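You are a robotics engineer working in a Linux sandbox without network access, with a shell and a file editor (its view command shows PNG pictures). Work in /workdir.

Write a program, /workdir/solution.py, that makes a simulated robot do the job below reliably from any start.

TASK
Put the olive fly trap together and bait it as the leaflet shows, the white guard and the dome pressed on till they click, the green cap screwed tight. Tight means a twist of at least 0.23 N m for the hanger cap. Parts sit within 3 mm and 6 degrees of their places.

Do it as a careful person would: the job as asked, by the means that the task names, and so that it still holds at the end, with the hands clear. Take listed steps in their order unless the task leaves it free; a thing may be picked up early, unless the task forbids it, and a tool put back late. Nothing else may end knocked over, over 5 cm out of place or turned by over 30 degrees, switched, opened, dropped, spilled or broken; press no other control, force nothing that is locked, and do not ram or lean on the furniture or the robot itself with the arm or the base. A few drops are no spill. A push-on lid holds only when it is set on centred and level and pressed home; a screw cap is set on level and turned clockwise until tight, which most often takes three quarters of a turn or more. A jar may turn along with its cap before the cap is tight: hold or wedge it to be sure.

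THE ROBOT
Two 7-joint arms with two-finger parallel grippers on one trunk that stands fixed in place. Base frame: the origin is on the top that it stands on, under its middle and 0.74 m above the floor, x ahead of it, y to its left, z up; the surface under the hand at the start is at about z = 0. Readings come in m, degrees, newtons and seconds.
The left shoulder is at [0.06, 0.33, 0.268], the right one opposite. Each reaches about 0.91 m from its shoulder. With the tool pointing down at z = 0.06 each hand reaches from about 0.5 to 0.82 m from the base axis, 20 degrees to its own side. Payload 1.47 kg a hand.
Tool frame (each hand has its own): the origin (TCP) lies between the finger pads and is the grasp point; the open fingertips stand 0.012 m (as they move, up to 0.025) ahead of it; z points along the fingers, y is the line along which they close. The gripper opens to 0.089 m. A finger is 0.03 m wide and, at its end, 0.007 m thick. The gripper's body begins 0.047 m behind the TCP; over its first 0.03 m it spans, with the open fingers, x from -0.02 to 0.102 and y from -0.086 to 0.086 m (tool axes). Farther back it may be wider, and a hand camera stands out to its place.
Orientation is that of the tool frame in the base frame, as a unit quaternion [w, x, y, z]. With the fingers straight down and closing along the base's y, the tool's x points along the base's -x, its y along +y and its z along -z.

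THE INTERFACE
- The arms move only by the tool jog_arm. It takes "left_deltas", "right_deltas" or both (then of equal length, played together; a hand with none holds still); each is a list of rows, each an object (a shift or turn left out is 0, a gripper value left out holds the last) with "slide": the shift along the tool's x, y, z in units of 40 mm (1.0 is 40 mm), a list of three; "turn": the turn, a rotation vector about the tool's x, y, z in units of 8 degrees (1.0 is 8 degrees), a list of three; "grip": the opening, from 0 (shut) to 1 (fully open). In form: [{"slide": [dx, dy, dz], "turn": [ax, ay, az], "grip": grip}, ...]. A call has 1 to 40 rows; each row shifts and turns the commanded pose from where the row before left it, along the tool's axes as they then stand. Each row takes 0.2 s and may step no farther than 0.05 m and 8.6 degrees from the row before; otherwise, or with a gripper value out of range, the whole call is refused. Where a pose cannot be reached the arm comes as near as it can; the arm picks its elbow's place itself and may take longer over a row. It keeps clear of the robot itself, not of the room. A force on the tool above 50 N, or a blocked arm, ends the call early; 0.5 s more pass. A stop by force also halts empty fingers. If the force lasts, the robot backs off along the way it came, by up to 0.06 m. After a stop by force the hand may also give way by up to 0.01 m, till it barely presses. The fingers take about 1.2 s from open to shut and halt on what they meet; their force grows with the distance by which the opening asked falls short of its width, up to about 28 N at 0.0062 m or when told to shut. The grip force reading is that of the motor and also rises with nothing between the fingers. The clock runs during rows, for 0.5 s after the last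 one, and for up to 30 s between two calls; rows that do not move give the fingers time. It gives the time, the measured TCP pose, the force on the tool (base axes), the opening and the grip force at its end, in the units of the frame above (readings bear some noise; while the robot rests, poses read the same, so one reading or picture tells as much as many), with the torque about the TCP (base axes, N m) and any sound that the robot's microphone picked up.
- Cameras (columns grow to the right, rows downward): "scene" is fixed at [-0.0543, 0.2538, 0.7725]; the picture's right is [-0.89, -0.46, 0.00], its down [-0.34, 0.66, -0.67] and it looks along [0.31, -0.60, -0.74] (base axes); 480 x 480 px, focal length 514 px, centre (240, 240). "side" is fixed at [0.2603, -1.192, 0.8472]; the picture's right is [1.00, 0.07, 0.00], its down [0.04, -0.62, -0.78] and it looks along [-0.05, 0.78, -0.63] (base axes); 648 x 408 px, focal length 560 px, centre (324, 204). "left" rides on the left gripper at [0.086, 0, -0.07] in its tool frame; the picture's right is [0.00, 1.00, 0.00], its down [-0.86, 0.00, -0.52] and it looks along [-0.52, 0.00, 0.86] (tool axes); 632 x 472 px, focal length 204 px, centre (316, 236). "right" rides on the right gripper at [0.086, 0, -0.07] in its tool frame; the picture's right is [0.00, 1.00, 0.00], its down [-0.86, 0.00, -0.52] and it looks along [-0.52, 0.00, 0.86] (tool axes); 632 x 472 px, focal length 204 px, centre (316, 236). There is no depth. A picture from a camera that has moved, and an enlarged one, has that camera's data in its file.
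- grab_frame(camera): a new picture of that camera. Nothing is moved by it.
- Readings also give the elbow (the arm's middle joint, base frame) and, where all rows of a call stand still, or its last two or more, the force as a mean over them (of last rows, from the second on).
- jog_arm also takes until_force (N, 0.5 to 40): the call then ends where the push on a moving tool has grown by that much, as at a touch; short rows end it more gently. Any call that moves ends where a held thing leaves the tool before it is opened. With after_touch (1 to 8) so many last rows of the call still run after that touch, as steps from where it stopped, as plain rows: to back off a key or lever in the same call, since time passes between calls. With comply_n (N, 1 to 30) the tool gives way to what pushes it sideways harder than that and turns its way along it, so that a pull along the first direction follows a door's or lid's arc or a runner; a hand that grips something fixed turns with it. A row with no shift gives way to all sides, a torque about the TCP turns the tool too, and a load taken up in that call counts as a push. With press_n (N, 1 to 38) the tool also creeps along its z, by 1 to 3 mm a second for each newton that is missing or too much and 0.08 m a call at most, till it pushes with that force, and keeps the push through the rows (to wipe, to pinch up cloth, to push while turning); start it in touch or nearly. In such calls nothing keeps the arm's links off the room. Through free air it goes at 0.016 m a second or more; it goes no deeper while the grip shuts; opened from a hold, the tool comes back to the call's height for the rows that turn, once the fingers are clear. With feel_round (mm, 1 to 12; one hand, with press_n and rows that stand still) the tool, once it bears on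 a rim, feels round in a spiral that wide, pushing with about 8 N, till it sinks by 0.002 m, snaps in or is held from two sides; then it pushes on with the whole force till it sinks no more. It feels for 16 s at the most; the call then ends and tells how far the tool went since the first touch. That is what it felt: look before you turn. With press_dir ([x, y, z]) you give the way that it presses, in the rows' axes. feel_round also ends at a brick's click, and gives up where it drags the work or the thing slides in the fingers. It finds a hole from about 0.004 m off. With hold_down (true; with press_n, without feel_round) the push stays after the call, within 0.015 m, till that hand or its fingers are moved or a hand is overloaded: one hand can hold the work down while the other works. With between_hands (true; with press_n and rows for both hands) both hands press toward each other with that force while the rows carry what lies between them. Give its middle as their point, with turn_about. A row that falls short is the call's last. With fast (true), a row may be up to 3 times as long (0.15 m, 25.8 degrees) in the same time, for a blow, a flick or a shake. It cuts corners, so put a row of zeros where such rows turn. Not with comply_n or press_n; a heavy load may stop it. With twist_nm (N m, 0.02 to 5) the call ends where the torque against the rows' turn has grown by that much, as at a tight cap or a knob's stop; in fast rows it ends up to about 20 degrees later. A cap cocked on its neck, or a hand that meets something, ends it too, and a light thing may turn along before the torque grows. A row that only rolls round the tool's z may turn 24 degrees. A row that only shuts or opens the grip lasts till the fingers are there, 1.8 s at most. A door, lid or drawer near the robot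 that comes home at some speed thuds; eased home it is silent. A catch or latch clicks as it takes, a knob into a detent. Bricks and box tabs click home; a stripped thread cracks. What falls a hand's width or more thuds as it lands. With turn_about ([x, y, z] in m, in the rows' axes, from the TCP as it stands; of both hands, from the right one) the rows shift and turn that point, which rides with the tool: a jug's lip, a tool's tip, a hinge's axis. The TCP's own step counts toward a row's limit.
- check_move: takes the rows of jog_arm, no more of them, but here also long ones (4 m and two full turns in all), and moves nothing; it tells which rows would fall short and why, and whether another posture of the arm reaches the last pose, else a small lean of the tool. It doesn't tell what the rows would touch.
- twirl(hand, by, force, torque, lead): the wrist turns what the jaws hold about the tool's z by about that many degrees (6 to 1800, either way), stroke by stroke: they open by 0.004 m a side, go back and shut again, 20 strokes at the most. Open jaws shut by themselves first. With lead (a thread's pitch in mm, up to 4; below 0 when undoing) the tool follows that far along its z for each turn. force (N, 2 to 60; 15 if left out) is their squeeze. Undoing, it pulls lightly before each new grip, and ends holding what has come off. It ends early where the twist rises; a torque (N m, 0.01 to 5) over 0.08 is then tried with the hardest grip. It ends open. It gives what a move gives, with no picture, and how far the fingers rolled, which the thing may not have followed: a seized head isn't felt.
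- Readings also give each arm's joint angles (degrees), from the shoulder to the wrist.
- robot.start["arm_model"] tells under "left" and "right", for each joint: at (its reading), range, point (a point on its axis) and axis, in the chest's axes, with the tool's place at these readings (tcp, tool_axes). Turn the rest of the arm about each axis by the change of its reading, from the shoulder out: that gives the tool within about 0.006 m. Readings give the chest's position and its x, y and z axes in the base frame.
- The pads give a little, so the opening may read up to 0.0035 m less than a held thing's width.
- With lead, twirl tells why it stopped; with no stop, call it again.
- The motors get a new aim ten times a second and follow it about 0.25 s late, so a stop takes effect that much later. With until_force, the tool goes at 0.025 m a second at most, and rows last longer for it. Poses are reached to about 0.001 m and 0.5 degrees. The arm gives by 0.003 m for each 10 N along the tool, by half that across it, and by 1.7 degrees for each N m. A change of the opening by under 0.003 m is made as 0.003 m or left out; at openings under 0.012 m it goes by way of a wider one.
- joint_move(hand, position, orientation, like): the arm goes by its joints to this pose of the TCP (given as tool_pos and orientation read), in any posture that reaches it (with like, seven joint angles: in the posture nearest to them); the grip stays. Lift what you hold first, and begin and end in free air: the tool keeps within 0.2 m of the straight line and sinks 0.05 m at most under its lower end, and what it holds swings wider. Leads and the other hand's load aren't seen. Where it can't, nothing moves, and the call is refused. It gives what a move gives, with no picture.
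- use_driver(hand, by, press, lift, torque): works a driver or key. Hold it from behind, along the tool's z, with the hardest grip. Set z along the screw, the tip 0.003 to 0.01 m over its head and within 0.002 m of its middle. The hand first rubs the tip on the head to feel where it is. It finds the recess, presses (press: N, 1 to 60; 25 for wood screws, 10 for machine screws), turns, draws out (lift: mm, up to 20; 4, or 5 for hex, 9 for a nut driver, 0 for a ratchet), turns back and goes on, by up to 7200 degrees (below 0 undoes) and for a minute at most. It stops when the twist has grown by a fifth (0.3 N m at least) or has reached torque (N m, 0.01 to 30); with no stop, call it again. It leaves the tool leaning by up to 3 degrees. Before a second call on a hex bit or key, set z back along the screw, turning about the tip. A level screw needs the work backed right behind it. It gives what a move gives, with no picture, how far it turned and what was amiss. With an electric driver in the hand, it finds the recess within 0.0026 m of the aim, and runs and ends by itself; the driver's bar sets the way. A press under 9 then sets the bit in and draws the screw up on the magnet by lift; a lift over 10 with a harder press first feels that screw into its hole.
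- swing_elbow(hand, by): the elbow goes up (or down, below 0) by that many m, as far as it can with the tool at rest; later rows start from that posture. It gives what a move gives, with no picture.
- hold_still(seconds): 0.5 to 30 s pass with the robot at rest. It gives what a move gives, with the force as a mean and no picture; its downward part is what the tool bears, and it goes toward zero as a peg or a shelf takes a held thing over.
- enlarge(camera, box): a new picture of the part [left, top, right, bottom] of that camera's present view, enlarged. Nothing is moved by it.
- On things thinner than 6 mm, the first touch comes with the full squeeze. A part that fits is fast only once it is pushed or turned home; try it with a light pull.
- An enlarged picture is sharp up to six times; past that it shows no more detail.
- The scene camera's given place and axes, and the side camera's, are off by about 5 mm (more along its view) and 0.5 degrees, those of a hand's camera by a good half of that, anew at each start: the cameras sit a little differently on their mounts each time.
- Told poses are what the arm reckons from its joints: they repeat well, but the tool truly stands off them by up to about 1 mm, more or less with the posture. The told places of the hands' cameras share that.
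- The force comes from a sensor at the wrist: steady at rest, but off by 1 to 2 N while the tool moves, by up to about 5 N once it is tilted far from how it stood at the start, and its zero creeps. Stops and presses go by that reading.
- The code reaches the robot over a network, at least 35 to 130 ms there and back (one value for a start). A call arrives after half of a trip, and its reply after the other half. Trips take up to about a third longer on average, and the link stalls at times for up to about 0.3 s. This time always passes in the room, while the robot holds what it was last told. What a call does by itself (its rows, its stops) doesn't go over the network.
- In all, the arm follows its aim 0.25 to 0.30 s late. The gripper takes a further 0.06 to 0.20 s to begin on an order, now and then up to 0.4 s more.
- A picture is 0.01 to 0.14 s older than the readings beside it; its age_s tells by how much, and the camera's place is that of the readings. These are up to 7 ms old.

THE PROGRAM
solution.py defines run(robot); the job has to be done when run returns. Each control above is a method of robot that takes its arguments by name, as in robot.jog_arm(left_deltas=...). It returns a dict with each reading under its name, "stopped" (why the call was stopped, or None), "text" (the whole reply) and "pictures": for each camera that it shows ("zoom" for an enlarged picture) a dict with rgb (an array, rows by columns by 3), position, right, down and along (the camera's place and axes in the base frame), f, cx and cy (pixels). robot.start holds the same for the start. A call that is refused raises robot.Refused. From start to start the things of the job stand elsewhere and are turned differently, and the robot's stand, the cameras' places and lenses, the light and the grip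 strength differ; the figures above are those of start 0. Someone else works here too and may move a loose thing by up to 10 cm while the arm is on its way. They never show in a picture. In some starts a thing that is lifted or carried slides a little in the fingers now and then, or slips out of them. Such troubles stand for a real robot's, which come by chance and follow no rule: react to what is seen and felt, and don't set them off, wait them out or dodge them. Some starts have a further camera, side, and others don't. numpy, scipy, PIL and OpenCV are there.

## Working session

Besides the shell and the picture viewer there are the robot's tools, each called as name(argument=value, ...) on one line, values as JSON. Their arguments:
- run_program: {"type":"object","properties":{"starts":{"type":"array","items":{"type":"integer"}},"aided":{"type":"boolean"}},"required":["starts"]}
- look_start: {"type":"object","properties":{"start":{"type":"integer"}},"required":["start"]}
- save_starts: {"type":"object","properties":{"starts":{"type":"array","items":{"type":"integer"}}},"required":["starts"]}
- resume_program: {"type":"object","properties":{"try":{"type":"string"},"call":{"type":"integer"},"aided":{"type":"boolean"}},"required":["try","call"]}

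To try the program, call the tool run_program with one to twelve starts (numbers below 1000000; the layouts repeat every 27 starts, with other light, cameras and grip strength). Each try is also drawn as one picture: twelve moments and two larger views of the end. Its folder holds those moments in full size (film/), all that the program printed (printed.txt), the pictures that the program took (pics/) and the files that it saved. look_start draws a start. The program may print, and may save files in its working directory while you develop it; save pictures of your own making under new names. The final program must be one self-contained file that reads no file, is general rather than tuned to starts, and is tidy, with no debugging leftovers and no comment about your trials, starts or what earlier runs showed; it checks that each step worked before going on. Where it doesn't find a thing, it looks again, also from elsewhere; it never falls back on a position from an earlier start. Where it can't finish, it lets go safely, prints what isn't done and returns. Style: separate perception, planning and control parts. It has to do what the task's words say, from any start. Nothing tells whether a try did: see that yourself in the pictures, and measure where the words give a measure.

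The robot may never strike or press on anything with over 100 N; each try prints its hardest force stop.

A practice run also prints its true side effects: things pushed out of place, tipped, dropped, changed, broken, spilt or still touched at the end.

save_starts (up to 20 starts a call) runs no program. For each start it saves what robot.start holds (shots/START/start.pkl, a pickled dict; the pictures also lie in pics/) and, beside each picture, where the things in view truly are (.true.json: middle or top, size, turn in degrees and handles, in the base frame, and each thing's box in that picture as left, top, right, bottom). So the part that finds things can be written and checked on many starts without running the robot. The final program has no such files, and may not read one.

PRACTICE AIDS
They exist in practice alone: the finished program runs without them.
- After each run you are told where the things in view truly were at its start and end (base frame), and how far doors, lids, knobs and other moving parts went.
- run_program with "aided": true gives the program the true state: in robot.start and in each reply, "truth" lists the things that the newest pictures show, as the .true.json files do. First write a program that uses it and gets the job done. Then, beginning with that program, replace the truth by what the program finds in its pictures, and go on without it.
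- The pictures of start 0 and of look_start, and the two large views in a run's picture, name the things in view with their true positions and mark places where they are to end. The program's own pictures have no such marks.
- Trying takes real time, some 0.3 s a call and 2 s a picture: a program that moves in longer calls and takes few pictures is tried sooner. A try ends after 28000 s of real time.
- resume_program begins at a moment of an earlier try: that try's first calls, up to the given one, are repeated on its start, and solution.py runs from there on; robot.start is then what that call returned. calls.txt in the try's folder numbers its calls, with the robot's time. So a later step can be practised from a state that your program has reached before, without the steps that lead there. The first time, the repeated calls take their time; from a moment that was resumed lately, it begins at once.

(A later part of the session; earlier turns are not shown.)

run_program(starts=[28,30,31,32,33,34,35,36,37,38,39,40])

```text
start 28: the program ran to its end; ended at 433 s after 311 calls; force stops 0; side effects: none; picture: runs/029_start28/film.png
truly, at the start (base frame, m): fly trap base middle [0.356, 0.278, 0.021], turned -134.0 degrees; bait tablet middle [0.233, 0.265, 0.01], turned -92.0 degrees; bait tablet middle [0.306, 0.483, 0.01], turned 102.0 degrees; lure cage middle [0.359, 0.535, 0.024], turned 123.0 degrees; scent lure middle [0.234, 0.152, 0.026], turned 109.0 degrees; bee guard middle [0.334, 0.125, 0.007], turned 169.0 degrees; trap dome middle [0.126, 0.118, 0.054], turned -176.0 degrees; hanger cap middle [0.266, -0.22, 0.025], turned 12.0 degrees; fly trap leaflet middle [0.59, 0.181, 0.133], turned -84.0 degrees; left harvest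 box middle [0.59, 0.64, 0.038], turned -92.0 degrees; right harvest box middle [0.59, -0.24, 0.038], turned -88.0 degrees
truly, at the end (base frame, m): fly trap base middle [0.367, 0.277, 0.021], turned 95.0 degrees; bait tablet middle [0.363, 0.317, 0.014], turned 137.0 degrees; bait tablet middle [0.372, 0.237, 0.014], turned -70.0 degrees; lure cage middle [0.367, 0.277, 0.128], turned -17.0 degrees; scent lure middle [0.367, 0.277, 0.134], turned 85.0 degrees; bee guard middle [0.367, 0.277, 0.04], turned 38.0 degrees; trap dome middle [0.367, 0.277, 0.084], turned 23.0 degrees; hanger cap middle [0.367, 0.277, 0.159], turned 178.0 degrees
tablet: things are not where they were
The cap took a twist of 0.39 N m.
The trap is put together and baited.
real 594 cpu 44 pictures 57

start 30: the program ran to its end; ended at 441 s after 328 calls; force stops 0; side effects: none; picture: runs/029_start30/film.png
truly, at the start (base frame, m): fly trap base middle [0.284, 0.044, 0.021], turned -174.0 degrees; bait tablet middle [0.392, -0.047, 0.01], turned -161.0 degrees; bait tablet middle [0.159, -0.112, 0.01], turned 118.0 degrees; lure cage middle [0.156, 0.096, 0.024], turned -170.0 degrees; scent lure middle [0.213, -0.052, 0.026], turned -45.0 degrees; bee guard middle [0.251, 0.174, 0.007], turned -153.0 degrees; trap dome middle [0.221, -0.323, 0.054], turned -17.0 degrees; hanger cap middle [0.084, -0.078, 0.025], turned -73.0 degrees; fly trap leaflet middle [0.556, 0.014, 0.133], turned -90.0 degrees; right harvest box middle [0.59, -0.44, 0.038], turned -88.0 degrees
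truly, at the end (base frame, m): fly trap base middle [0.294, 0.034, 0.021], turned 123.0 degrees; bait tablet middle [0.317, 0.001, 0.014], turned -97.0 degrees; bait tablet middle [0.272, 0.068, 0.014], turned 134.0 degrees; lure cage middle [0.293, 0.035, 0.128], turned 109.0 degrees; scent lure middle [0.294, 0.035, 0.134], turned -78.0 degrees; bee guard middle [0.294, 0.034, 0.04], turned 100.0 degrees; trap dome middle [0.294, 0.034, 0.084], turned -49.0 degrees; hanger cap middle [0.294, 0.034, 0.158], turned 6.0 degrees
tablet: it is not where it was
The cap took a twist of 0.38 N m.
The trap is put together and baited.
real 588 cpu 43 pictures 60

start 31: the program ran to its end; ended at 547 s after 439 calls; force stops 0; side effects: none; picture: runs/029_start31/film.png
truly, at the start (base frame, m): fly trap base middle [0.226, -0.081, 0.021], turned 178.0 degrees; bait tablet middle [0.388, -0.102, 0.01], turned 7.0 degrees; bait tablet middle [0.205, 0.099, 0.01], turned -21.0 degrees; lure cage middle [0.149, -0.272, 0.024], turned 3.0 degrees; scent lure middle [0.116, -0.001, 0.026], turned 35.0 degrees; bee guard middle [0.319, 0.046, 0.007], turned 92.0 degrees; trap dome middle [0.317, -0.281, 0.054], turned -80.0 degrees; hanger cap middle [0.367, -0.486, 0.025], turned -163.0 degrees; fly trap leaflet middle [0.556, -0.213, 0.133], turned -83.0 degrees; right harvest box middle [0.59, -0.64, 0.038], turned -88.0 degrees; left harvest box middle [0.59, 0.24, 0.038], turned -92.0 degrees
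truly, at the end (base frame, m): fly trap base middle [0.23, -0.072, 0.021], turned 139.0 degrees; bait tablet middle [0.26, -0.098, 0.014], turned 83.0 degrees; bait tablet middle [0.199, -0.046, 0.014], turned -9.0 degrees; lure cage middle [0.229, -0.072, 0.128], turned -4.0 degrees; scent lure middle [0.228, -0.073, 0.134], turned -82.0 degrees; bee guard middle [0.23, -0.072, 0.04], turned 112.0 degrees; trap dome middle [0.23, -0.072, 0.084], turned -69.0 degrees; hanger cap middle [0.23, -0.072, 0.159], turned 124.0 degrees
tablet: it is not where it was
tablet: things are not where they were
tablet: it slipped out of the fingers
dome: it slipped out of the fingers
hanger cap: it is not where it was
The cap took a twist of 0.40 N m.
The trap is put together and baited.
real 695 cpu 47 pictures 81

start 32: the program ran to its end; ended at 433 s after 321 calls; force stops 0; side effects: none; picture: runs/029_start32/film.png
truly, at the start (base frame, m): fly trap base middle [0.189, 0.013, 0.021], turned 173.0 degrees; bait tablet middle [0.179, 0.145, 0.01], turned 30.0 degrees; bait tablet middle [0.419, 0.224, 0.01], turned -7.0 degrees; lure cage middle [0.229, 0.317, 0.024], turned 8.0 degrees; scent lure middle [0.308, 0.187, 0.026], turned -68.0 degrees; bee guard middle [0.381, 0.064, 0.007], turned 107.0 degrees; trap dome middle [0.295, -0.208, 0.054], turned 154.0 degrees; hanger cap middle [0.258, -0.379, 0.025], turned -148.0 degrees; fly trap leaflet middle [0.598, -0.001, 0.133], turned -94.0 degrees; left harvest box middle [0.59, 0.44, 0.038], turned -92.0 degrees; right harvest box middle [0.59, -0.44, 0.038], turned -88.0 degrees
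truly, at the end (base frame, m): fly trap base middle [0.197, 0.002, 0.021], turned 78.0 degrees; bait tablet middle [0.204, 0.042, 0.014], turned -87.0 degrees; bait tablet middle [0.189, -0.037, 0.014], turned 161.0 degrees; lure cage middle [0.197, 0.002, 0.128], turned -87.0 degrees; scent lure middle [0.197, 0.0, 0.134], turned -122.0 degrees; bee guard middle [0.197, 0.002, 0.04], turned 57.0 degrees; trap dome middle [0.197, 0.002, 0.084], turned 89.0 degrees; hanger cap middle [0.197, 0.002, 0.159], turned 14.0 degrees
The cap took a twist of 0.40 N m.
The trap is put together and baited.
real 598 cpu 41 pictures 59

start 33: the program ran to its end; ended at 556 s after 397 calls; force stops 0; side effects: none; picture: runs/029_start33/film.png
truly, at the start (base frame, m): fly trap base middle [0.22, 0.171, 0.021], turned 89.0 degrees; bait tablet middle [0.108, 0.147, 0.01], turned 102.0 degrees; bait tablet middle [0.272, 0.363, 0.01], turned -136.0 degrees; lure cage middle [0.104, 0.2, 0.024], turned -43.0 degrees; scent lure middle [0.052, 0.198, 0.026], turned 141.0 degrees; bee guard middle [0.208, 0.373, 0.007], turned 72.0 degrees; trap dome middle [0.158, -0.024, 0.054], turned -10.0 degrees; hanger cap middle [0.169, -0.184, 0.025], turned -5.0 degrees; fly trap leaflet middle [0.545, 0.144, 0.133], turned -94.0 degrees; left harvest box middle [0.54, 0.59, 0.038], turned -92.0 degrees; right harvest box middle [0.54, -0.29, 0.038], turned -88.0 degrees
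truly, at the end (base frame, m): fly trap base middle [0.232, 0.165, 0.021], turned 25.0 degrees; bait tablet middle [0.268, 0.183, 0.014], turned -9.0 degrees; bait tablet middle [0.196, 0.148, 0.014], turned -143.0 degrees; lure cage middle [0.232, 0.166, 0.128], turned 36.0 degrees; scent lure middle [0.233, 0.167, 0.134], turned 62.0 degrees; bee guard middle [0.232, 0.165, 0.04], turned 8.0 degrees; trap dome middle [0.232, 0.165, 0.084], turned -104.0 degrees; hanger cap middle [0.232, 0.165, 0.159], turned -166.0 degrees
bee guard: it is not where it was
lure cage: the arm fell short
The cap took a twist of 0.36 N m.
The trap is put together and baited.
real 705 cpu 64 pictures 67

start 34: the program ran to its end; ended at 1095 s after 783 calls; force stops 2, the hardest at 63 N; side effects: none; picture: runs/029_start34/film.png
truly, at the start (base frame, m): fly trap base middle [0.155, -0.14, 0.021], turned 43.0 degrees; bait tablet middle [0.4, -0.019, 0.01], turned -114.0 degrees; bait tablet middle [0.334, -0.188, 0.01], turned -118.0 degrees; lure cage middle [0.197, 0.031, 0.024], turned -167.0 degrees; scent lure middle [0.132, -0.008, 0.026], turned -114.0 degrees; bee guard middle [0.369, -0.311, 0.007], turned -92.0 degrees; trap dome middle [0.207, -0.447, 0.054], turned -112.0 degrees; hanger cap middle [0.377, -0.538, 0.025], turned -77.0 degrees; fly trap leaflet middle [0.569, -0.264, 0.133], turned -82.0 degrees; right harvest box middle [0.59, -0.69, 0.038], turned -88.0 degrees; left harvest box middle [0.59, 0.19, 0.038], turned -92.0 degrees
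truly, at the end (base frame, m): fly trap base middle [0.034, 0.632, 0.021], turned -120.0 degrees; bait tablet middle [0.014, 0.596, 0.014], turned 24.0 degrees; bait tablet middle [0.055, 0.667, 0.014], turned 93.0 degrees; lure cage middle [0.034, 0.631, 0.128], turned 18.0 degrees; scent lure middle [0.033, 0.63, 0.134], turned 6.0 degrees; bee guard middle [0.034, 0.632, 0.04], turned 165.0 degrees; trap dome middle [0.034, 0.632, 0.084], turned 174.0 degrees; hanger cap middle [0.034, 0.632, 0.164], turned -32.0 degrees; filter head middle [0.32, 0.753, 0.015], turned 0.0 degrees
hanger cap: the trap is not where it was
hanger cap: the base is nowhere to be seen
hanger cap: the base is nowhere to be seen
hanger cap: the base is nowhere to be seen
hanger cap: the base is nowhere to be seen
hanger cap: the base is nowhere to be seen
hanger cap: the base is nowhere to be seen
hanger cap: the base is nowhere to be seen
hanger cap: the base is nowhere to be seen
hanger cap: the base is nowhere to be seen
hanger cap: the trap is not where it was
hanger cap: the trap is not where it was
hanger cap: the base is nowhere to be seen
hanger cap: the base is nowhere to be seen
hanger cap: the base is nowhere to be seen
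Stopped: hanger cap did not work out. Not done: hanger cap.
withdrawing: the arm stopped in row 11 (left hand): the force on the tool passed its limit at 60 N (the readings are from after the stop); the commanded pose is now the measured one
withdrawing: the arm stopped in row 4 (left hand): the force on the tool passed its limit at 63 N (the readings are from after the stop); the commanded pose is now the measured one
real 2161 cpu 112 pictures 191

start 35: the program ran to its end; ended at 442 s after 329 calls; force stops 0; side effects: none; picture: runs/029_start35/film.png
truly, at the start (base frame, m): fly trap base middle [0.262, -0.257, 0.021], turned -92.0 degrees; bait tablet middle [0.225, -0.142, 0.01], turned 160.0 degrees; bait tablet middle [0.208, -0.06, 0.01], turned 101.0 degrees; lure cage middle [0.388, -0.165, 0.024], turned 156.0 degrees; scent lure middle [0.458, -0.109, 0.026], turned -51.0 degrees; bee guard middle [0.114, -0.229, 0.007], turned -130.0 degrees; trap dome middle [0.241, -0.438, 0.054], turned 86.0 degrees; hanger cap middle [0.428, -0.436, 0.025], turned 132.0 degrees; fly trap leaflet middle [0.597, -0.274, 0.133], turned -90.0 degrees; left harvest box middle [0.59, 0.19, 0.038], turned -92.0 degrees; right harvest box middle [0.59, -0.69, 0.038], turned -88.0 degrees
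truly, at the end (base frame, m): fly trap base middle [0.329, 0.174, 0.021], turned -146.0 degrees; bait tablet middle [0.295, 0.151, 0.014], turned 29.0 degrees; bait tablet middle [0.362, 0.197, 0.014], turned 136.0 degrees; lure cage middle [0.329, 0.174, 0.128], turned 130.0 degrees; scent lure middle [0.329, 0.174, 0.134], turned -87.0 degrees; bee guard middle [0.329, 0.174, 0.04], turned -154.0 degrees; trap dome middle [0.329, 0.174, 0.084], turned 92.0 degrees; hanger cap middle [0.329, 0.174, 0.159], turned -81.0 degrees
The cap took a twist of 0.36 N m.
The trap is put together and baited.
real 596 cpu 40 pictures 59

start 36: the program ran to its end; ended at 451 s after 342 calls; force stops 0; side effects: none; picture: runs/029_start36/film.png
truly, at the start (base frame, m): fly trap base middle [0.302, -0.26, 0.021], turned 179.0 degrees; bait tablet middle [0.129, -0.133, 0.01], turned -98.0 degrees; bait tablet middle [0.14, -0.22, 0.01], turned -49.0 degrees; lure cage middle [0.283, -0.096, 0.024], turned -121.0 degrees; scent lure middle [0.254, -0.169, 0.026], turned 94.0 degrees; bee guard middle [0.2, -0.079, 0.007], turned -66.0 degrees; trap dome middle [0.261, -0.426, 0.054], turned -4.0 degrees; hanger cap middle [0.202, -0.624, 0.025], turned 16.0 degrees; fly trap leaflet middle [0.524, -0.256, 0.133], turned -84.0 degrees; right harvest box middle [0.54, -0.69, 0.038], turned -88.0 degrees; left harvest box middle [0.54, 0.19, 0.038], turned -92.0 degrees
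truly, at the end (base frame, m): fly trap base middle [0.295, 0.17, 0.021], turned 125.0 degrees; bait tablet middle [0.272, 0.203, 0.014], turned -137.0 degrees; bait tablet middle [0.319, 0.137, 0.014], turned 18.0 degrees; lure cage middle [0.296, 0.17, 0.128], turned -146.0 degrees; scent lure middle [0.298, 0.17, 0.134], turned -38.0 degrees; bee guard middle [0.295, 0.17, 0.04], turned -30.0 degrees; trap dome middle [0.295, 0.17, 0.084], turned -28.0 degrees; hanger cap middle [0.295, 0.17, 0.159], turned -158.0 degrees; filter head middle [0.27, 0.753, 0.015], turned 0.0 degrees
The cap took a twist of 0.41 N m.
The trap is put together and baited.
real 589 cpu 37 pictures 61

start 37: the program ran to its end; ended at 530 s after 401 calls; force stops 0; side effects: none; picture: runs/029_start37/film.png
truly, at the start (base frame, m): fly trap base middle [0.18, 0.084, 0.021], turned 52.0 degrees; bait tablet middle [0.239, 0.355, 0.01], turned 111.0 degrees; bait tablet middle [0.24, 0.274, 0.01], turned 15.0 degrees; lure cage middle [0.382, 0.461, 0.024], turned 66.0 degrees; scent lure middle [0.32, 0.224, 0.026], turned -105.0 degrees; bee guard middle [0.322, 0.139, 0.007], turned 171.0 degrees; trap dome middle [0.365, -0.114, 0.054], turned -23.0 degrees; hanger cap middle [0.21, -0.294, 0.025], turned 39.0 degrees; fly trap leaflet middle [0.614, 0.111, 0.133], turned -89.0 degrees; left harvest box middle [0.59, 0.54, 0.038], turned -92.0 degrees; right harvest box middle [0.59, -0.34, 0.038], turned -88.0 degrees
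truly, at the end (base frame, m): fly trap base middle [0.194, 0.073, 0.021], turned 14.0 degrees; bait tablet middle [0.156, 0.064, 0.014], turned 117.0 degrees; bait tablet middle [0.232, 0.083, 0.014], turned -52.0 degrees; lure cage middle [0.195, 0.074, 0.128], turned -16.0 degrees; scent lure middle [0.196, 0.074, 0.134], turned -94.0 degrees; bee guard middle [0.194, 0.073, 0.04], turned 178.0 degrees; trap dome middle [0.194, 0.073, 0.084], turned -5.0 degrees; hanger cap middle [0.194, 0.073, 0.159], turned -174.0 degrees
tablet: it is not where it was
tablet: things are not where they were
dome: it slipped out of the fingers
hanger cap: it slipped out of the fingers
The cap took a twist of 0.37 N m.
The trap is put together and baited.
real 686 cpu 55 pictures 73

start 38: the program ran to its end; ended at 466 s after 358 calls; force stops 0; side effects: none; picture: runs/029_start38/film.png
truly, at the start (base frame, m): fly trap base middle [0.221, -0.221, 0.021], turned -32.0 degrees; bait tablet middle [0.198, 0.027, 0.01], turned 140.0 degrees; bait tablet middle [0.03, -0.089, 0.01], turned -89.0 degrees; lure cage middle [0.067, 0.1, 0.024], turned -48.0 degrees; scent lure middle [0.199, -0.095, 0.026], turned 85.0 degrees; bee guard middle [0.052, -0.179, 0.007], turned -113.0 degrees; trap dome middle [0.282, -0.415, 0.054], turned 104.0 degrees; hanger cap middle [0.018, -0.462, 0.025], turned -121.0 degrees; fly trap leaflet middle [0.554, -0.131, 0.133], turned -93.0 degrees; right harvest box middle [0.54, -0.59, 0.038], turned -88.0 degrees; left harvest box middle [0.54, 0.29, 0.038], turned -92.0 degrees
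truly, at the end (base frame, m): fly trap base middle [0.323, -0.172, 0.021], turned -130.0 degrees; bait tablet middle [0.297, -0.202, 0.014], turned 11.0 degrees; bait tablet middle [0.348, -0.14, 0.014], turned 66.0 degrees; lure cage middle [0.323, -0.172, 0.128], turned -162.0 degrees; scent lure middle [0.323, -0.173, 0.134], turned 17.0 degrees; bee guard middle [0.323, -0.172, 0.04], turned 149.0 degrees; trap dome middle [0.323, -0.172, 0.084], turned 82.0 degrees; hanger cap middle [0.323, -0.172, 0.159], turned 55.0 degrees
tablet: it is not where it was
The cap took a twist of 0.36 N m.
The trap is put together and baited.
real 623 cpu 46 pictures 64

start 39: the program ran to its end; ended at 479 s after 366 calls; force stops 0; side effects: none; picture: runs/029_start39/film.png
truly, at the start (base frame, m): fly trap base middle [0.272, 0.183, 0.021], turned -87.0 degrees; bait tablet middle [0.222, 0.355, 0.01], turned -116.0 degrees; bait tablet middle [0.415, 0.128, 0.01], turned -156.0 degrees; lure cage middle [0.38, 0.277, 0.024], turned 7.0 degrees; scent lure middle [0.367, 0.35, 0.026], turned 84.0 degrees; bee guard middle [0.162, 0.192, 0.007], turned 117.0 degrees; trap dome middle [0.174, -0.043, 0.054], turned 140.0 degrees; hanger cap middle [0.18, -0.205, 0.025], turned 178.0 degrees; fly trap leaflet middle [0.548, 0.104, 0.133], turned -88.0 degrees; left harvest box middle [0.59, 0.54, 0.038], turned -92.0 degrees
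truly, at the end (base frame, m): fly trap base middle [0.29, 0.181, 0.021], turned -148.0 degrees; bait tablet middle [0.324, 0.203, 0.014], turned -175.0 degrees; bait tablet middle [0.256, 0.16, 0.014], turned 102.0 degrees; lure cage middle [0.29, 0.181, 0.128], turned -54.0 degrees; scent lure middle [0.289, 0.18, 0.134], turned -35.0 degrees; bee guard middle [0.29, 0.181, 0.04], turned 130.0 degrees; trap dome middle [0.29, 0.181, 0.084], turned 109.0 degrees; hanger cap middle [0.29, 0.181, 0.158], turned -2.0 degrees
hanger cap: things are not where they were
The cap took a twist of 0.39 N m.
The trap is put together and baited.
real 645 cpu 45 pictures 66

start 40: the program ran to its end; ended at 495 s after 399 calls; force stops 0; side effects: none; picture: runs/029_start40/film.png
truly, at the start (base frame, m): fly trap base middle [0.234, -0.216, 0.021], turned -147.0 degrees; bait tablet middle [0.197, -0.048, 0.01], turned -108.0 degrees; bait tablet middle [0.323, -0.338, 0.01], turned 170.0 degrees; lure cage middle [0.376, -0.135, 0.024], turned 165.0 degrees; scent lure middle [0.29, -0.099, 0.026], turned -32.0 degrees; bee guard middle [0.279, 0.036, 0.007], turned 17.0 degrees; trap dome middle [0.165, -0.468, 0.054], turned -177.0 degrees; hanger cap middle [0.293, -0.415, 0.025], turned -85.0 degrees; fly trap leaflet middle [0.59, -0.217, 0.133], turned -96.0 degrees; left harvest box middle [0.59, 0.24, 0.038], turned -92.0 degrees; right harvest box middle [0.59, -0.64, 0.038], turned -88.0 degrees
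truly, at the end (base frame, m): fly trap base middle [0.318, 0.184, 0.021], turned 160.0 degrees; bait tablet middle [0.356, 0.171, 0.014], turned -127.0 degrees; bait tablet middle [0.279, 0.197, 0.014], turned 81.0 degrees; lure cage middle [0.318, 0.184, 0.128], turned 141.0 degrees; scent lure middle [0.319, 0.183, 0.134], turned 179.0 degrees; bee guard middle [0.318, 0.184, 0.04], turned -155.0 degrees; trap dome middle [0.318, 0.184, 0.084], turned 160.0 degrees; hanger cap middle [0.318, 0.184, 0.159], turned 50.0 degrees; filter head middle [0.32, 0.803, 0.015], turned 0.0 degrees; drain plate middle [0.15, 0.889, 0.006], turned 0.0 degrees; feed plate middle [0.33, 0.889, 0.006], turned 0.0 degrees
tablet: it slipped out of the fingers
tablet: it does not show in its place
lure cage: it is not where it was
lure cage: it is not where it was
The cap took a twist of 0.36 N m.
The trap is put together and baited.
real 645 cpu 41 pictures 73
```

View /workdir/runs/029_start34/film.png

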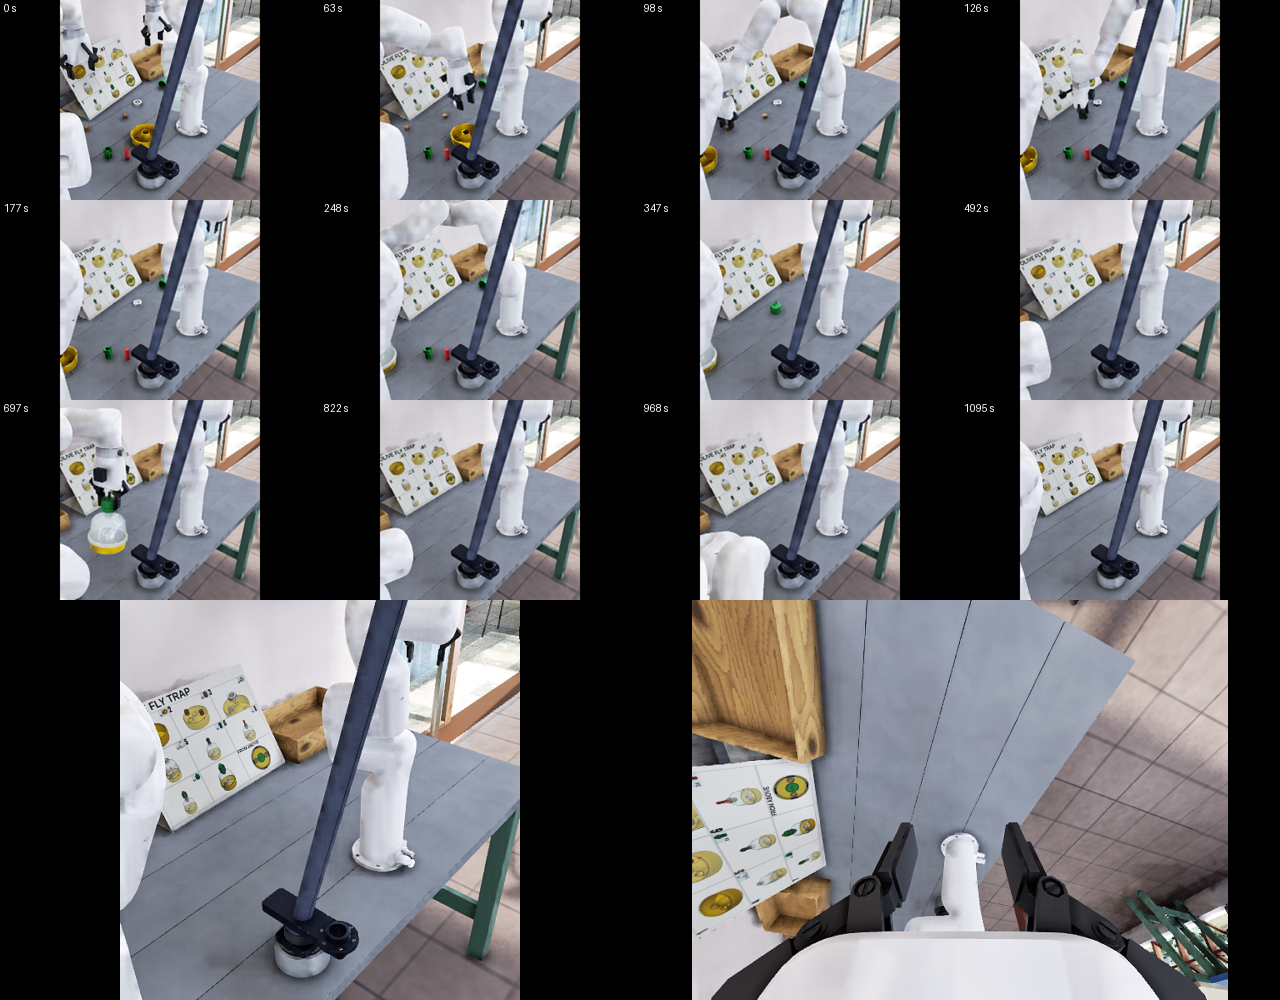

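```bash
cd /workdir; wc -l runs/029_start34/trace.txt; grep -n "hanger cap\|base at\|base LOST" runs/029_start34/trace.txt | head -60
```

```text
562 runs/029_start34/trace.txt
14:     #6 take_stock  -> None  base at [156.0, -140.0, 21.0] tilt 0 h 43; dome at [207.0, -449.0, 54.0] tilt 0 h 0; hanger cap at [375.0, -528.0, 25.0] tilt 90 h -76; lure cage at [194.0, 31.0, 23.0] tilt 0 h 0; scent lure at [132.0, -8.0, 26.0] tilt 0 h 0; bee guard at [369.0, -311.0, 7.0] tilt 0 h 0; tablet at [401.0, -18.0, 10.0] tilt 0 h 0; tablet at [333.0, -188.0, 10.0] tilt 0 h 0
129:     #28 glance  -> False  hanger cap [-1.7, 1.9, 0.0] turn 1
203:     #47 watch hanger cap -> False  hanger cap [0.6, -0.1, 0.0] turn 1
206:     #48 refine hanger cap -> None  hanger cap [-0.3, 0.2, 0.0] turn 0
210:     #49 hold hanger cap -> CHANGED [-3.5, 0.0, 4.1] lean 0  
222:     #50 glance  -> False  hanger cap [-7.7, 17.7, 0.0] turn 0
224:     #51 watch hanger cap -> False  hanger cap [-0.4, 0.4, 0.0] turn 0
227:     #52 refine hanger cap -> None  hanger cap [-0.1, -0.2, 0.0] turn 0
230:     #53 hold hanger cap -> same  
238:     #55 hold hanger cap -> same  
246:     #57 hold hanger cap -> same  
247:     #58 watch base -> True  base LOST
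248:hanger cap: the trap is not where it was
252:     #59 glance hanger cap -> False  
254:     #60 glance hanger cap -> False  
256:     #61 glance hanger cap -> False  
258:     #62 glance hanger cap -> False  
260:     #63 glance hanger cap -> False  
262:     #64 glance hanger cap -> False  
264:     #65 glance hanger cap -> False  
266:     #66 glance hanger cap -> False  
268:     #67 glance hanger cap -> False  
270:     #68 glance hanger cap -> False  
271:hanger cap: the base is nowhere to be seen
274:     #69 glance hanger cap -> False  
276:     #70 glance hanger cap -> False  
278:     #71 glance hanger cap -> False  
280:     #72 glance hanger cap -> False  
282:     #73 glance hanger cap -> False  
284:     #74 glance hanger cap -> False  
286:     #75 glance hanger cap -> False  
288:     #76 glance hanger cap -> False  
290:     #78 watch base -> True  base LOST
291:     #77 glance hanger cap -> False  
293:     #79 glance hanger cap -> False  
294:hanger cap: the base is nowhere to be seen
298:     #80 glance hanger cap -> False  
300:     #81 glance hanger cap -> False  
302:     #82 glance hanger cap -> False  
304:     #83 glance hanger cap -> False  
306:     #84 glance hanger cap -> False  
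308:     #85 glance hanger cap -> False  
310:     #86 glance hanger cap -> False  
312:     #87 glance hanger cap -> False  
314:     #88 glance hanger cap -> False  
316:     #89 glance hanger cap -> False  
317:hanger cap: the base is nowhere to be seen
321:     #90 glance hanger cap -> False  
323:     #91 glance hanger cap -> False  
325:     #92 glance hanger cap -> False  
327:     #93 glance hanger cap -> False  
329:     #94 glance hanger cap -> False  
331:     #95 glance hanger cap -> False  
333:     #96 glance hanger cap -> False  
335:     #97 glance hanger cap -> False  
337:     #98 glance hanger cap -> False  
339:     #99 glance hanger cap -> False  
340:hanger cap: the base is nowhere to be seen
344:     #100 glance hanger cap -> False  
346:     #101 glance hanger cap -> False  
```

```bash
cd /workdir && sed -n 200,256p runs/029_start34/trace.txt | cut -c1-230; echo ...; tail -60 runs/029_start34/trace.txt | cut -c1-230
```

```text
   321.7 r pick<take_something<bring    p[373.9, -530.4, 200.2] y -77 l-20 w68.1 F[-1.1, -0.8, 0.8] Tz-0.05 q3 -2 q6 76 q7 -147  
     #46 glance  -> False  
   323.4 r pick<take_something<bring    p[373.9, -529.8, 97.3] y -77 l-20 w68.1 F[-1.1, -0.4, 0.7] Tz-0.05 q3 -2 q6 59 q7 -151  
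     #47 watch hanger cap -> False  hanger cap [0.6, -0.1, 0.0] turn 1
   324.2 r pick<take_something<bring    p[374.7, -529.6, 93.1] y -77 l-20 w68.1 F[-1.4, -0.5, 0.6] Tz-0.06 q3 -2 q6 58 q7 -152  
   327.8 r feel_down<pick<take_something p[374.4, -530.6, 36.9] y -77 l-20 w68.1 F[-1.3, -0.6, 1.0] Tz-0.06 q3 -1 q6 50 q7 -154  
     #48 refine hanger cap -> None  hanger cap [-0.3, 0.2, 0.0] turn 0
   328.7 r pick<take_something<bring    p[374.3, -530.7, 37.0] y -77 l-20 w68.1 F[-1.3, -0.6, 1.0] Tz-0.06 q3 -1 q6 50 q7 -154  
   330.8 r shut<pick<take_something     p[374.3, -530.7, 37.1] y -77 l-20 w50.3 F[-1.4, -0.7, 1.3] Tz-0.07 q3 -1 q6 50 q7 -154  
   335.7 r set_down<bring<mount         p[337.9, -271.6, 55.8] y -77 l 40 w50.3 F[1.5, 0.9, -1.4] Tz-0.16 q3 61 q6 53 q7 -32  
     #49 hold hanger cap -> CHANGED [-3.5, 0.0, 4.1] lean 0  
   338.3 r feel_down<release<set_down   p[337.0, -271.7, 39.4] y -77 l 40 w50.3 F[0.9, 1.2, 0.0] Tz-0.16 q3 60 q6 56 q7 -24 stopped in row 10 (right hand): the force on the tool changed by as much as was asked; the 
   339.7 r open<let_go<release          p[337.6, -272.3, 39.1] y -77 l 40 w62.5 F[1.7, 1.2, -0.9] Tz-0.19 q3 60 q6 56 q7 -24  
   341.4 r back_off<release<set_down    p[328.3, -229.0, 92.5] y -77 l 40 w62.5 F[1.5, 1.0, -1.2] Tz-0.17 q3 62 q6 58 q7 -40  
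   343.6 r lift_to<back_off<release     p[328.7, -229.7, 210.0] y -77 l 40 w62.5 F[1.3, 1.1, -1.3] Tz-0.16 q3 47 q6 73 q7 -63  
   344.9 r lift_to<leap<rest            p[329.7, -229.2, 250.8] y -77 l 40 w62.5 F[1.5, 1.2, -1.0] Tz-0.16 q3 44 q6 79 q7 -67  
   347.0 r leap<rest<use                p[178.3, -659.5, 350.6] y-250 l -0 w62.5 F[0.1, -0.2, 0.2] Tz0.01 q3 -2 q6 84 q7 1  
   347.9 l leap<way_to_grasp<take_something p[172.7, 640.1, 350.0] y-110 l -0 w28.1 F[-0.8, -1.0, 0.4] Tz0.03 q3 -2 q6 85 q7 1  
   351.0 l leap<way_to_grasp<take_something p[293.3, 96.4, 349.6] y-225 l  0 w28.1 F[-0.1, -0.3, 0.1] Tz0.01 q3 1 q6 85 q7 -0  
   353.3 l leap<way_to_grasp<take_something p[337.5, -275.7, 199.3] y  60 l  0 w28.1 F[0.0, 0.1, -0.2] Tz0.02 q3 2 q6 78 q7 -54  
   354.7 l open<pick<take_something     p[337.8, -275.6, 199.7] y  60 l  0 w68.1 F[-0.8, 0.3, -0.3] Tz0.01 q3 2 q6 78 q7 -54  
   355.5 l pick<take_something<bring    p[337.7, -275.6, 199.7] y  60 l  0 w68.1 F[-0.4, 0.1, 0.0] Tz0.01 q3 2 q6 78 q7 -54  
     #50 glance  -> False  hanger cap [-7.7, 17.7, 0.0] turn 0
   357.2 l pick<take_something<bring    p[329.9, -257.0, 93.3] y  60 l  0 w68.1 F[-0.2, -0.4, 0.4] Tz0.01 q3 2 q6 59 q7 -54  
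     #51 watch hanger cap -> False  hanger cap [-0.4, 0.4, 0.0] turn 0
   358.1 l pick<take_something<bring    p[329.6, -256.9, 87.2] y  60 l  0 w68.1 F[-0.3, -0.3, -0.1] Tz0.01 q3 2 q6 59 q7 -54  
   361.4 l feel_down<pick<take_something p[329.5, -257.3, 35.0] y  60 l  0 w68.1 F[-0.1, 0.1, 0.3] Tz0.01 q3 3 q6 53 q7 -53  
     #52 refine hanger cap -> None  hanger cap [-0.1, -0.2, 0.0] turn 0
   363.4 l shut<pick<take_something     p[329.4, -257.2, 34.8] y  60 l  0 w50.3 F[-0.3, 0.2, 0.1] Tz0.02 q3 3 q6 53 q7 -53  
   369.5 l line_up<insert<bring         p[314.9, 174.6, 206.1] y-270 l  0 w50.3 F[0.1, 0.6, -0.7] Tz0.01 q3 -10 q6 63 q7 -53  
     #53 hold hanger cap -> same  
     #54 watch base -> False  base [-0.1, -0.1, 0.0] turn 0
   370.5 l line_up<insert<bring         p[315.0, 174.1, 206.5] y-270 l  0 w50.3 F[-0.2, -0.1, -0.3] Tz0.02 q3 -10 q6 63 q7 -53  
   372.5 l feel_down<insert<bring       p[315.2, 174.1, 182.1] y-270 l  0 w50.3 F[0.1, -0.3, -0.4] Tz0.01 q3 -11 q6 58 q7 -53  
   373.6 l feel_down<insert<bring       p[315.5, 173.9, 178.1] y-270 l  0 w50.3 F[-0.4, 0.0, -0.5] Tz0.01 q3 -11 q6 58 q7 -53  
   375.6 l feel_down<insert<bring       p[315.5, 173.5, 170.2] y  90 l  0 w50.3 F[-0.4, -0.4, 0.1] Tz0.01 q3 -11 q6 56 q7 -53 stopped in row 7 (left hand): the force on the tool changed by as much as was asked; the c 
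   376.4 l insert<bring<mount           p[314.6, 174.1, 180.4] y  90 l  0 w50.3 F[-0.4, 0.1, -0.2] Tz0.01 q3 -11 q6 58 q7 -53  
   377.5 l line_up<insert<bring         p[314.8, 174.1, 207.0] y  90 l  1 w50.3 F[-0.3, 0.2, -0.4] Tz0.00 q3 -10 q6 63 q7 -52  
     #55 hold hanger cap -> same  
     #56 watch base -> False  base [0.2, 1.6, 0.0] turn 0
   378.5 l line_up<insert<bring         p[314.8, 175.9, 206.5] y  90 l  1 w50.3 F[-0.2, -0.1, -0.4] Tz0.01 q3 -10 q6 63 q7 -53  
   380.5 l feel_down<insert<bring       p[315.1, 175.7, 182.0] y  90 l  1 w50.3 F[-0.2, 0.0, -0.1] Tz0.01 q3 -10 q6 58 q7 -53  
   381.6 l feel_down<insert<bring       p[315.2, 175.6, 178.3] y  90 l  1 w50.3 F[-0.2, 0.0, -0.2] Tz0.01 q3 -10 q6 58 q7 -53  
   383.6 l feel_down<insert<bring       p[314.8, 175.6, 169.8] y  90 l  0 w50.3 F[0.3, 0.0, -1.5] Tz0.01 q3 -10 q6 56 q7 -53 stopped in row 7 (left hand): the force on the tool changed by as much as was asked; the c 
   384.3 l insert<bring<mount           p[315.1, 176.8, 179.9] y  90 l  0 w50.3 F[-0.3, 0.0, -1.6] Tz0.00 q3 -10 q6 58 q7 -53  
   385.5 l line_up<insert<bring         p[316.1, 175.6, 207.8] y-270 l  0 w50.3 F[-0.4, 0.1, -1.7] Tz0.01 q3 -10 q6 63 q7 -53  
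     #57 hold hanger cap -> same  
     #58 watch base -> True  base LOST
hanger cap: the trap is not where it was
   387.1 l back_off<regain              p[316.1, 176.2, 228.5] y-269 l  0 w50.3 F[-0.5, -0.2, -2.1] Tz0.01 q3 -10 q6 67 q7 -53  
   388.3 l lift_to<find_missing<bring   p[317.0, 175.9, 270.2] y-269 l  0 w50.3 F[-0.1, 0.3, -1.9] Tz0.01 q3 -9 q6 74 q7 -53  
   390.7 l find_missing<bring<mount     p[290.5, 190.6, 270.4] y-211 l -0 w50.3 F[-0.2, 0.3, -1.9] Tz0.01 q3 3 q6 77 q7 -2  
     #59 glance hanger cap -> False  
   393.1 l find_missing<bring<mount     p[287.4, 167.7, 270.5] y-166 l  0 w50.3 F[-0.5, 0.3, -1.6] Tz0.01 q3 14 q6 77 q7 40  
     #60 glance hanger cap -> False  
   396.8 l find_missing<bring<mount     p[309.6, 204.1, 270.7] y-256 l -0 w50.3 F[0.2, 0.4, -1.7] Tz0.01 q3 -8 q6 76 q7 -44  
     #61 glance hanger cap -> False  
...
   969.0 l back_off<regain              p[33.5, 628.5, 319.1] y -85 l 10 w50.0 F[0.0, 0.3, -1.8] Tz-0.02 q3 -50 q6 110 q7 46  
   977.7 l find_missing<bring<mount     p[502.1, 136.3, 269.2] y-204 l  1 w49.6 F[0.2, 0.8, -2.0] Tz0.00 q3 -89 q6 77 q7 19  
   979.7 l find_missing<bring<mount     p[455.0, 13.9, 269.3] y-219 l -0 w49.6 F[0.3, -0.4, -2.0] Tz-0.02 q3 -95 q6 77 q7 20  
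     #171 glance hanger cap -> False  
   982.4 l find_missing<bring<mount     p[448.7, -7.7, 269.5] y-174 l  0 w49.6 F[0.1, 0.0, -2.3] Tz-0.02 q3 -106 q6 74 q7 62  
     #172 glance hanger cap -> False  
   986.3 l find_missing<bring<mount     p[475.5, 24.8, 269.4] y-264 l -0 w49.6 F[0.0, 0.1, -2.1] Tz-0.01 q3 -91 q6 83 q7 -21  
     #173 glance hanger cap -> False  
   989.7 l find_missing<bring<mount     p[291.7, 54.7, 349.9] y-230 l  0 w49.6 F[-0.4, -0.6, -2.3] Tz-0.03 q3 -45 q6 91 q7 26  
     #174 glance hanger cap -> False  
   993.8 l find_missing<bring<mount     p[339.6, 355.4, 349.6] y-175 l  0 w49.6 F[-0.1, -0.2, -1.7] Tz-0.02 q3 -39 q6 107 q7 46  
     #175 glance hanger cap -> False  
   998.6 l find_missing<bring<mount     p[180.2, 659.1, 349.4] y-110 l -0 w49.6 F[-0.1, -0.3, -1.9] Tz-0.02 q3 -45 q6 120 q7 56  
     #176 glance hanger cap -> False  
  1007.6 l find_missing<bring<mount     p[138.1, 40.8, 299.1] y-255 l 10 w49.6 F[-0.7, -0.2, -2.3] Tz-0.03 q3 -44 q6 94 q7 28  
     #177 glance hanger cap -> False  
  1011.9 l find_missing<bring<mount     p[441.6, 152.7, 299.1] y-205 l-15 w49.6 F[-0.4, -0.4, -1.4] Tz0.02 q3 -55 q6 78 q7 39  
     #178 glance hanger cap -> False  
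  1017.4 l find_missing<bring<mount     p[403.6, 571.4, 299.3] y-145 l-15 w49.6 F[-0.1, -0.9, -1.1] Tz0.01 q3 -55 q6 91 q7 47  
     #179 glance hanger cap -> False  
  1022.3 l find_missing<bring<mount     p[34.4, 628.7, 299.4] y -85 l 10 w49.6 F[0.0, -0.2, -2.1] Tz-0.01 q3 -49 q6 122 q7 61  
     #180 glance hanger cap -> False  
hanger cap: the base is nowhere to be seen
  1023.8 l back_off<regain              p[35.6, 628.8, 318.8] y -85 l 10 w49.6 F[-0.3, 0.6, -2.2] Tz-0.01 q3 -47 q6 123 q7 60  
  1032.5 l find_missing<bring<mount     p[502.3, 134.3, 269.7] y-204 l  1 w49.6 F[-0.3, -0.2, -2.3] Tz-0.01 q3 -77 q6 92 q7 36  
  1034.4 l find_missing<bring<mount     p[455.7, 14.5, 269.3] y-219 l -0 w49.6 F[-0.1, 0.1, -2.0] Tz0.00 q3 -81 q6 90 q7 34  
     #181 glance hanger cap -> False  
  1036.9 l find_missing<bring<mount     p[449.6, -8.2, 269.7] y-174 l -0 w49.6 F[-0.4, -0.1, -2.3] Tz-0.01 q3 -88 q6 85 q7 76  
     #182 glance hanger cap -> False  
  1040.8 l find_missing<bring<mount     p[475.4, 25.4, 269.3] y-264 l -0 w49.6 F[-0.1, 0.2, -2.0] Tz-0.01 q3 -78 q6 96 q7 -10  
     #183 glance hanger cap -> False  
  1044.1 l find_missing<bring<mount     p[291.0, 53.8, 349.3] y-230 l -0 w49.6 F[-0.3, -0.2, -2.1] Tz-0.01 q3 -50 q6 99 q7 38  
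     #184 glance hanger cap -> False  
  1048.3 l find_missing<bring<mount     p[338.9, 355.0, 348.8] y-175 l -0 w49.6 F[-0.3, -0.1, -2.1] Tz-0.01 q3 -39 q6 116 q7 56  
     #185 glance hanger cap -> False  
  1053.1 l find_missing<bring<mount     p[178.7, 659.3, 349.4] y-110 l -0 w49.6 F[-0.1, -0.4, -2.0] Tz-0.01 q3 -39 q6 132 q7 64  
     #186 glance hanger cap -> False  
  1062.1 l find_missing<bring<mount     p[138.8, 40.8, 298.6] y-255 l 10 w49.6 F[-0.1, -0.4, -1.5] Tz0.00 q3 -51 q6 102 q7 40  
     #187 glance hanger cap -> False  
  1066.5 l find_missing<bring<mount     p[442.2, 153.5, 299.3] y-205 l-15 w49.6 F[-0.3, -0.6, -1.7] Tz0.02 q3 -55 q6 93 q7 48  
     #188 glance hanger cap -> False  
  1071.8 l find_missing<bring<mount     p[404.8, 572.3, 299.9] y-145 l-15 w49.6 F[-0.4, -0.8, -1.2] Tz0.01 q3 -51 q6 107 q7 53  
     #189 glance hanger cap -> False  
  1076.8 l find_missing<bring<mount     p[34.5, 629.0, 298.0] y -85 l 10 w49.6 F[-0.1, -0.1, -2.0] Tz0.00 q3 -42 q6 135 q7 73  
     #190 glance hanger cap -> False  
hanger cap: the base is nowhere to be seen
  1078.3 l back_off<regain              p[34.7, 629.5, 319.1] y -85 l 10 w49.6 F[-0.3, 0.2, -2.5] Tz0.00 q3 -41 q6 135 q7 72  
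Stopped: hanger cap did not work out. Not done: hanger cap.
  1082.0 l set_down<withdraw<_run_code  p[34.5, 631.1, 148.8] y -85 l -0 w49.6 F[-0.2, -1.7, 2.4] Tz0.00 q3 -64 q6 108 q7 58 stopped in row 11 (left hand): the force on the tool passed its limit at 60 N (the reading 
withdrawing: the arm stopped in row 11 (left hand): the force on the tool passed its limit at 60 N (the readings are from after the stop); the commanded pose is now the measured one
  1083.1 l back_off<regain<withdraw     p[34.6, 630.7, 167.4] y -85 l -0 w49.6 F[-0.2, -0.2, -2.3] Tz-0.01 q3 -60 q6 108 q7 58  
  1085.2 l set_down<withdraw<_run_code  p[34.0, 632.5, 148.9] y -84 l -1 w49.6 F[-0.2, -1.3, 2.3] Tz-0.01 q3 -64 q6 108 q7 58 stopped in row 4 (left hand): the force on the tool passed its limit at 63 N (the readings 
withdrawing: the arm stopped in row 4 (left hand): the force on the tool passed its limit at 63 N (the readings are from after the stop); the commanded pose is now the measured one
  1086.3 l back_off<regain<withdraw     p[34.0, 631.9, 167.8] y -85 l -0 w49.6 F[-0.1, -0.4, -2.1] Tz-0.01 q3 -60 q6 109 q7 59  
  1089.1 l feel_down<release<withdraw   p[33.8, 632.5, 149.2] y -84 l -0 w49.6 F[0.1, -0.2, -2.1] Tz0.00 q3 -64 q6 108 q7 58 stopped in row 11 (left hand): the force on the tool changed by as much as was asked; the  
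  1090.2 l open<let_go<release          p[33.7, 632.6, 149.7] y -84 l -0 w61.4 F[-0.3, -0.4, 1.0] Tz0.00 q3 -64 q6 108 q7 58  
  1091.9 l back_off<release<withdraw    p[33.6, 632.2, 219.8] y -84 l -0 w61.4 F[-0.2, -0.2, -0.6] Tz-0.01 q3 -53 q6 111 q7 59  
  1093.1 l lift_to<leap<rest            p[33.7, 631.6, 250.2] y -84 l -0 w61.4 F[0.1, -0.1, -0.7] Tz-0.01 q3 -49 q6 113 q7 59  
  1095.3 l leap<rest<withdraw           p[179.9, 659.1, 350.4] y-110 l  0 w61.4 F[-0.1, -0.1, -0.3] Tz0.00 q3 -2 q6 84 q7 1  
real 2161 cpu 112 pictures 191
```

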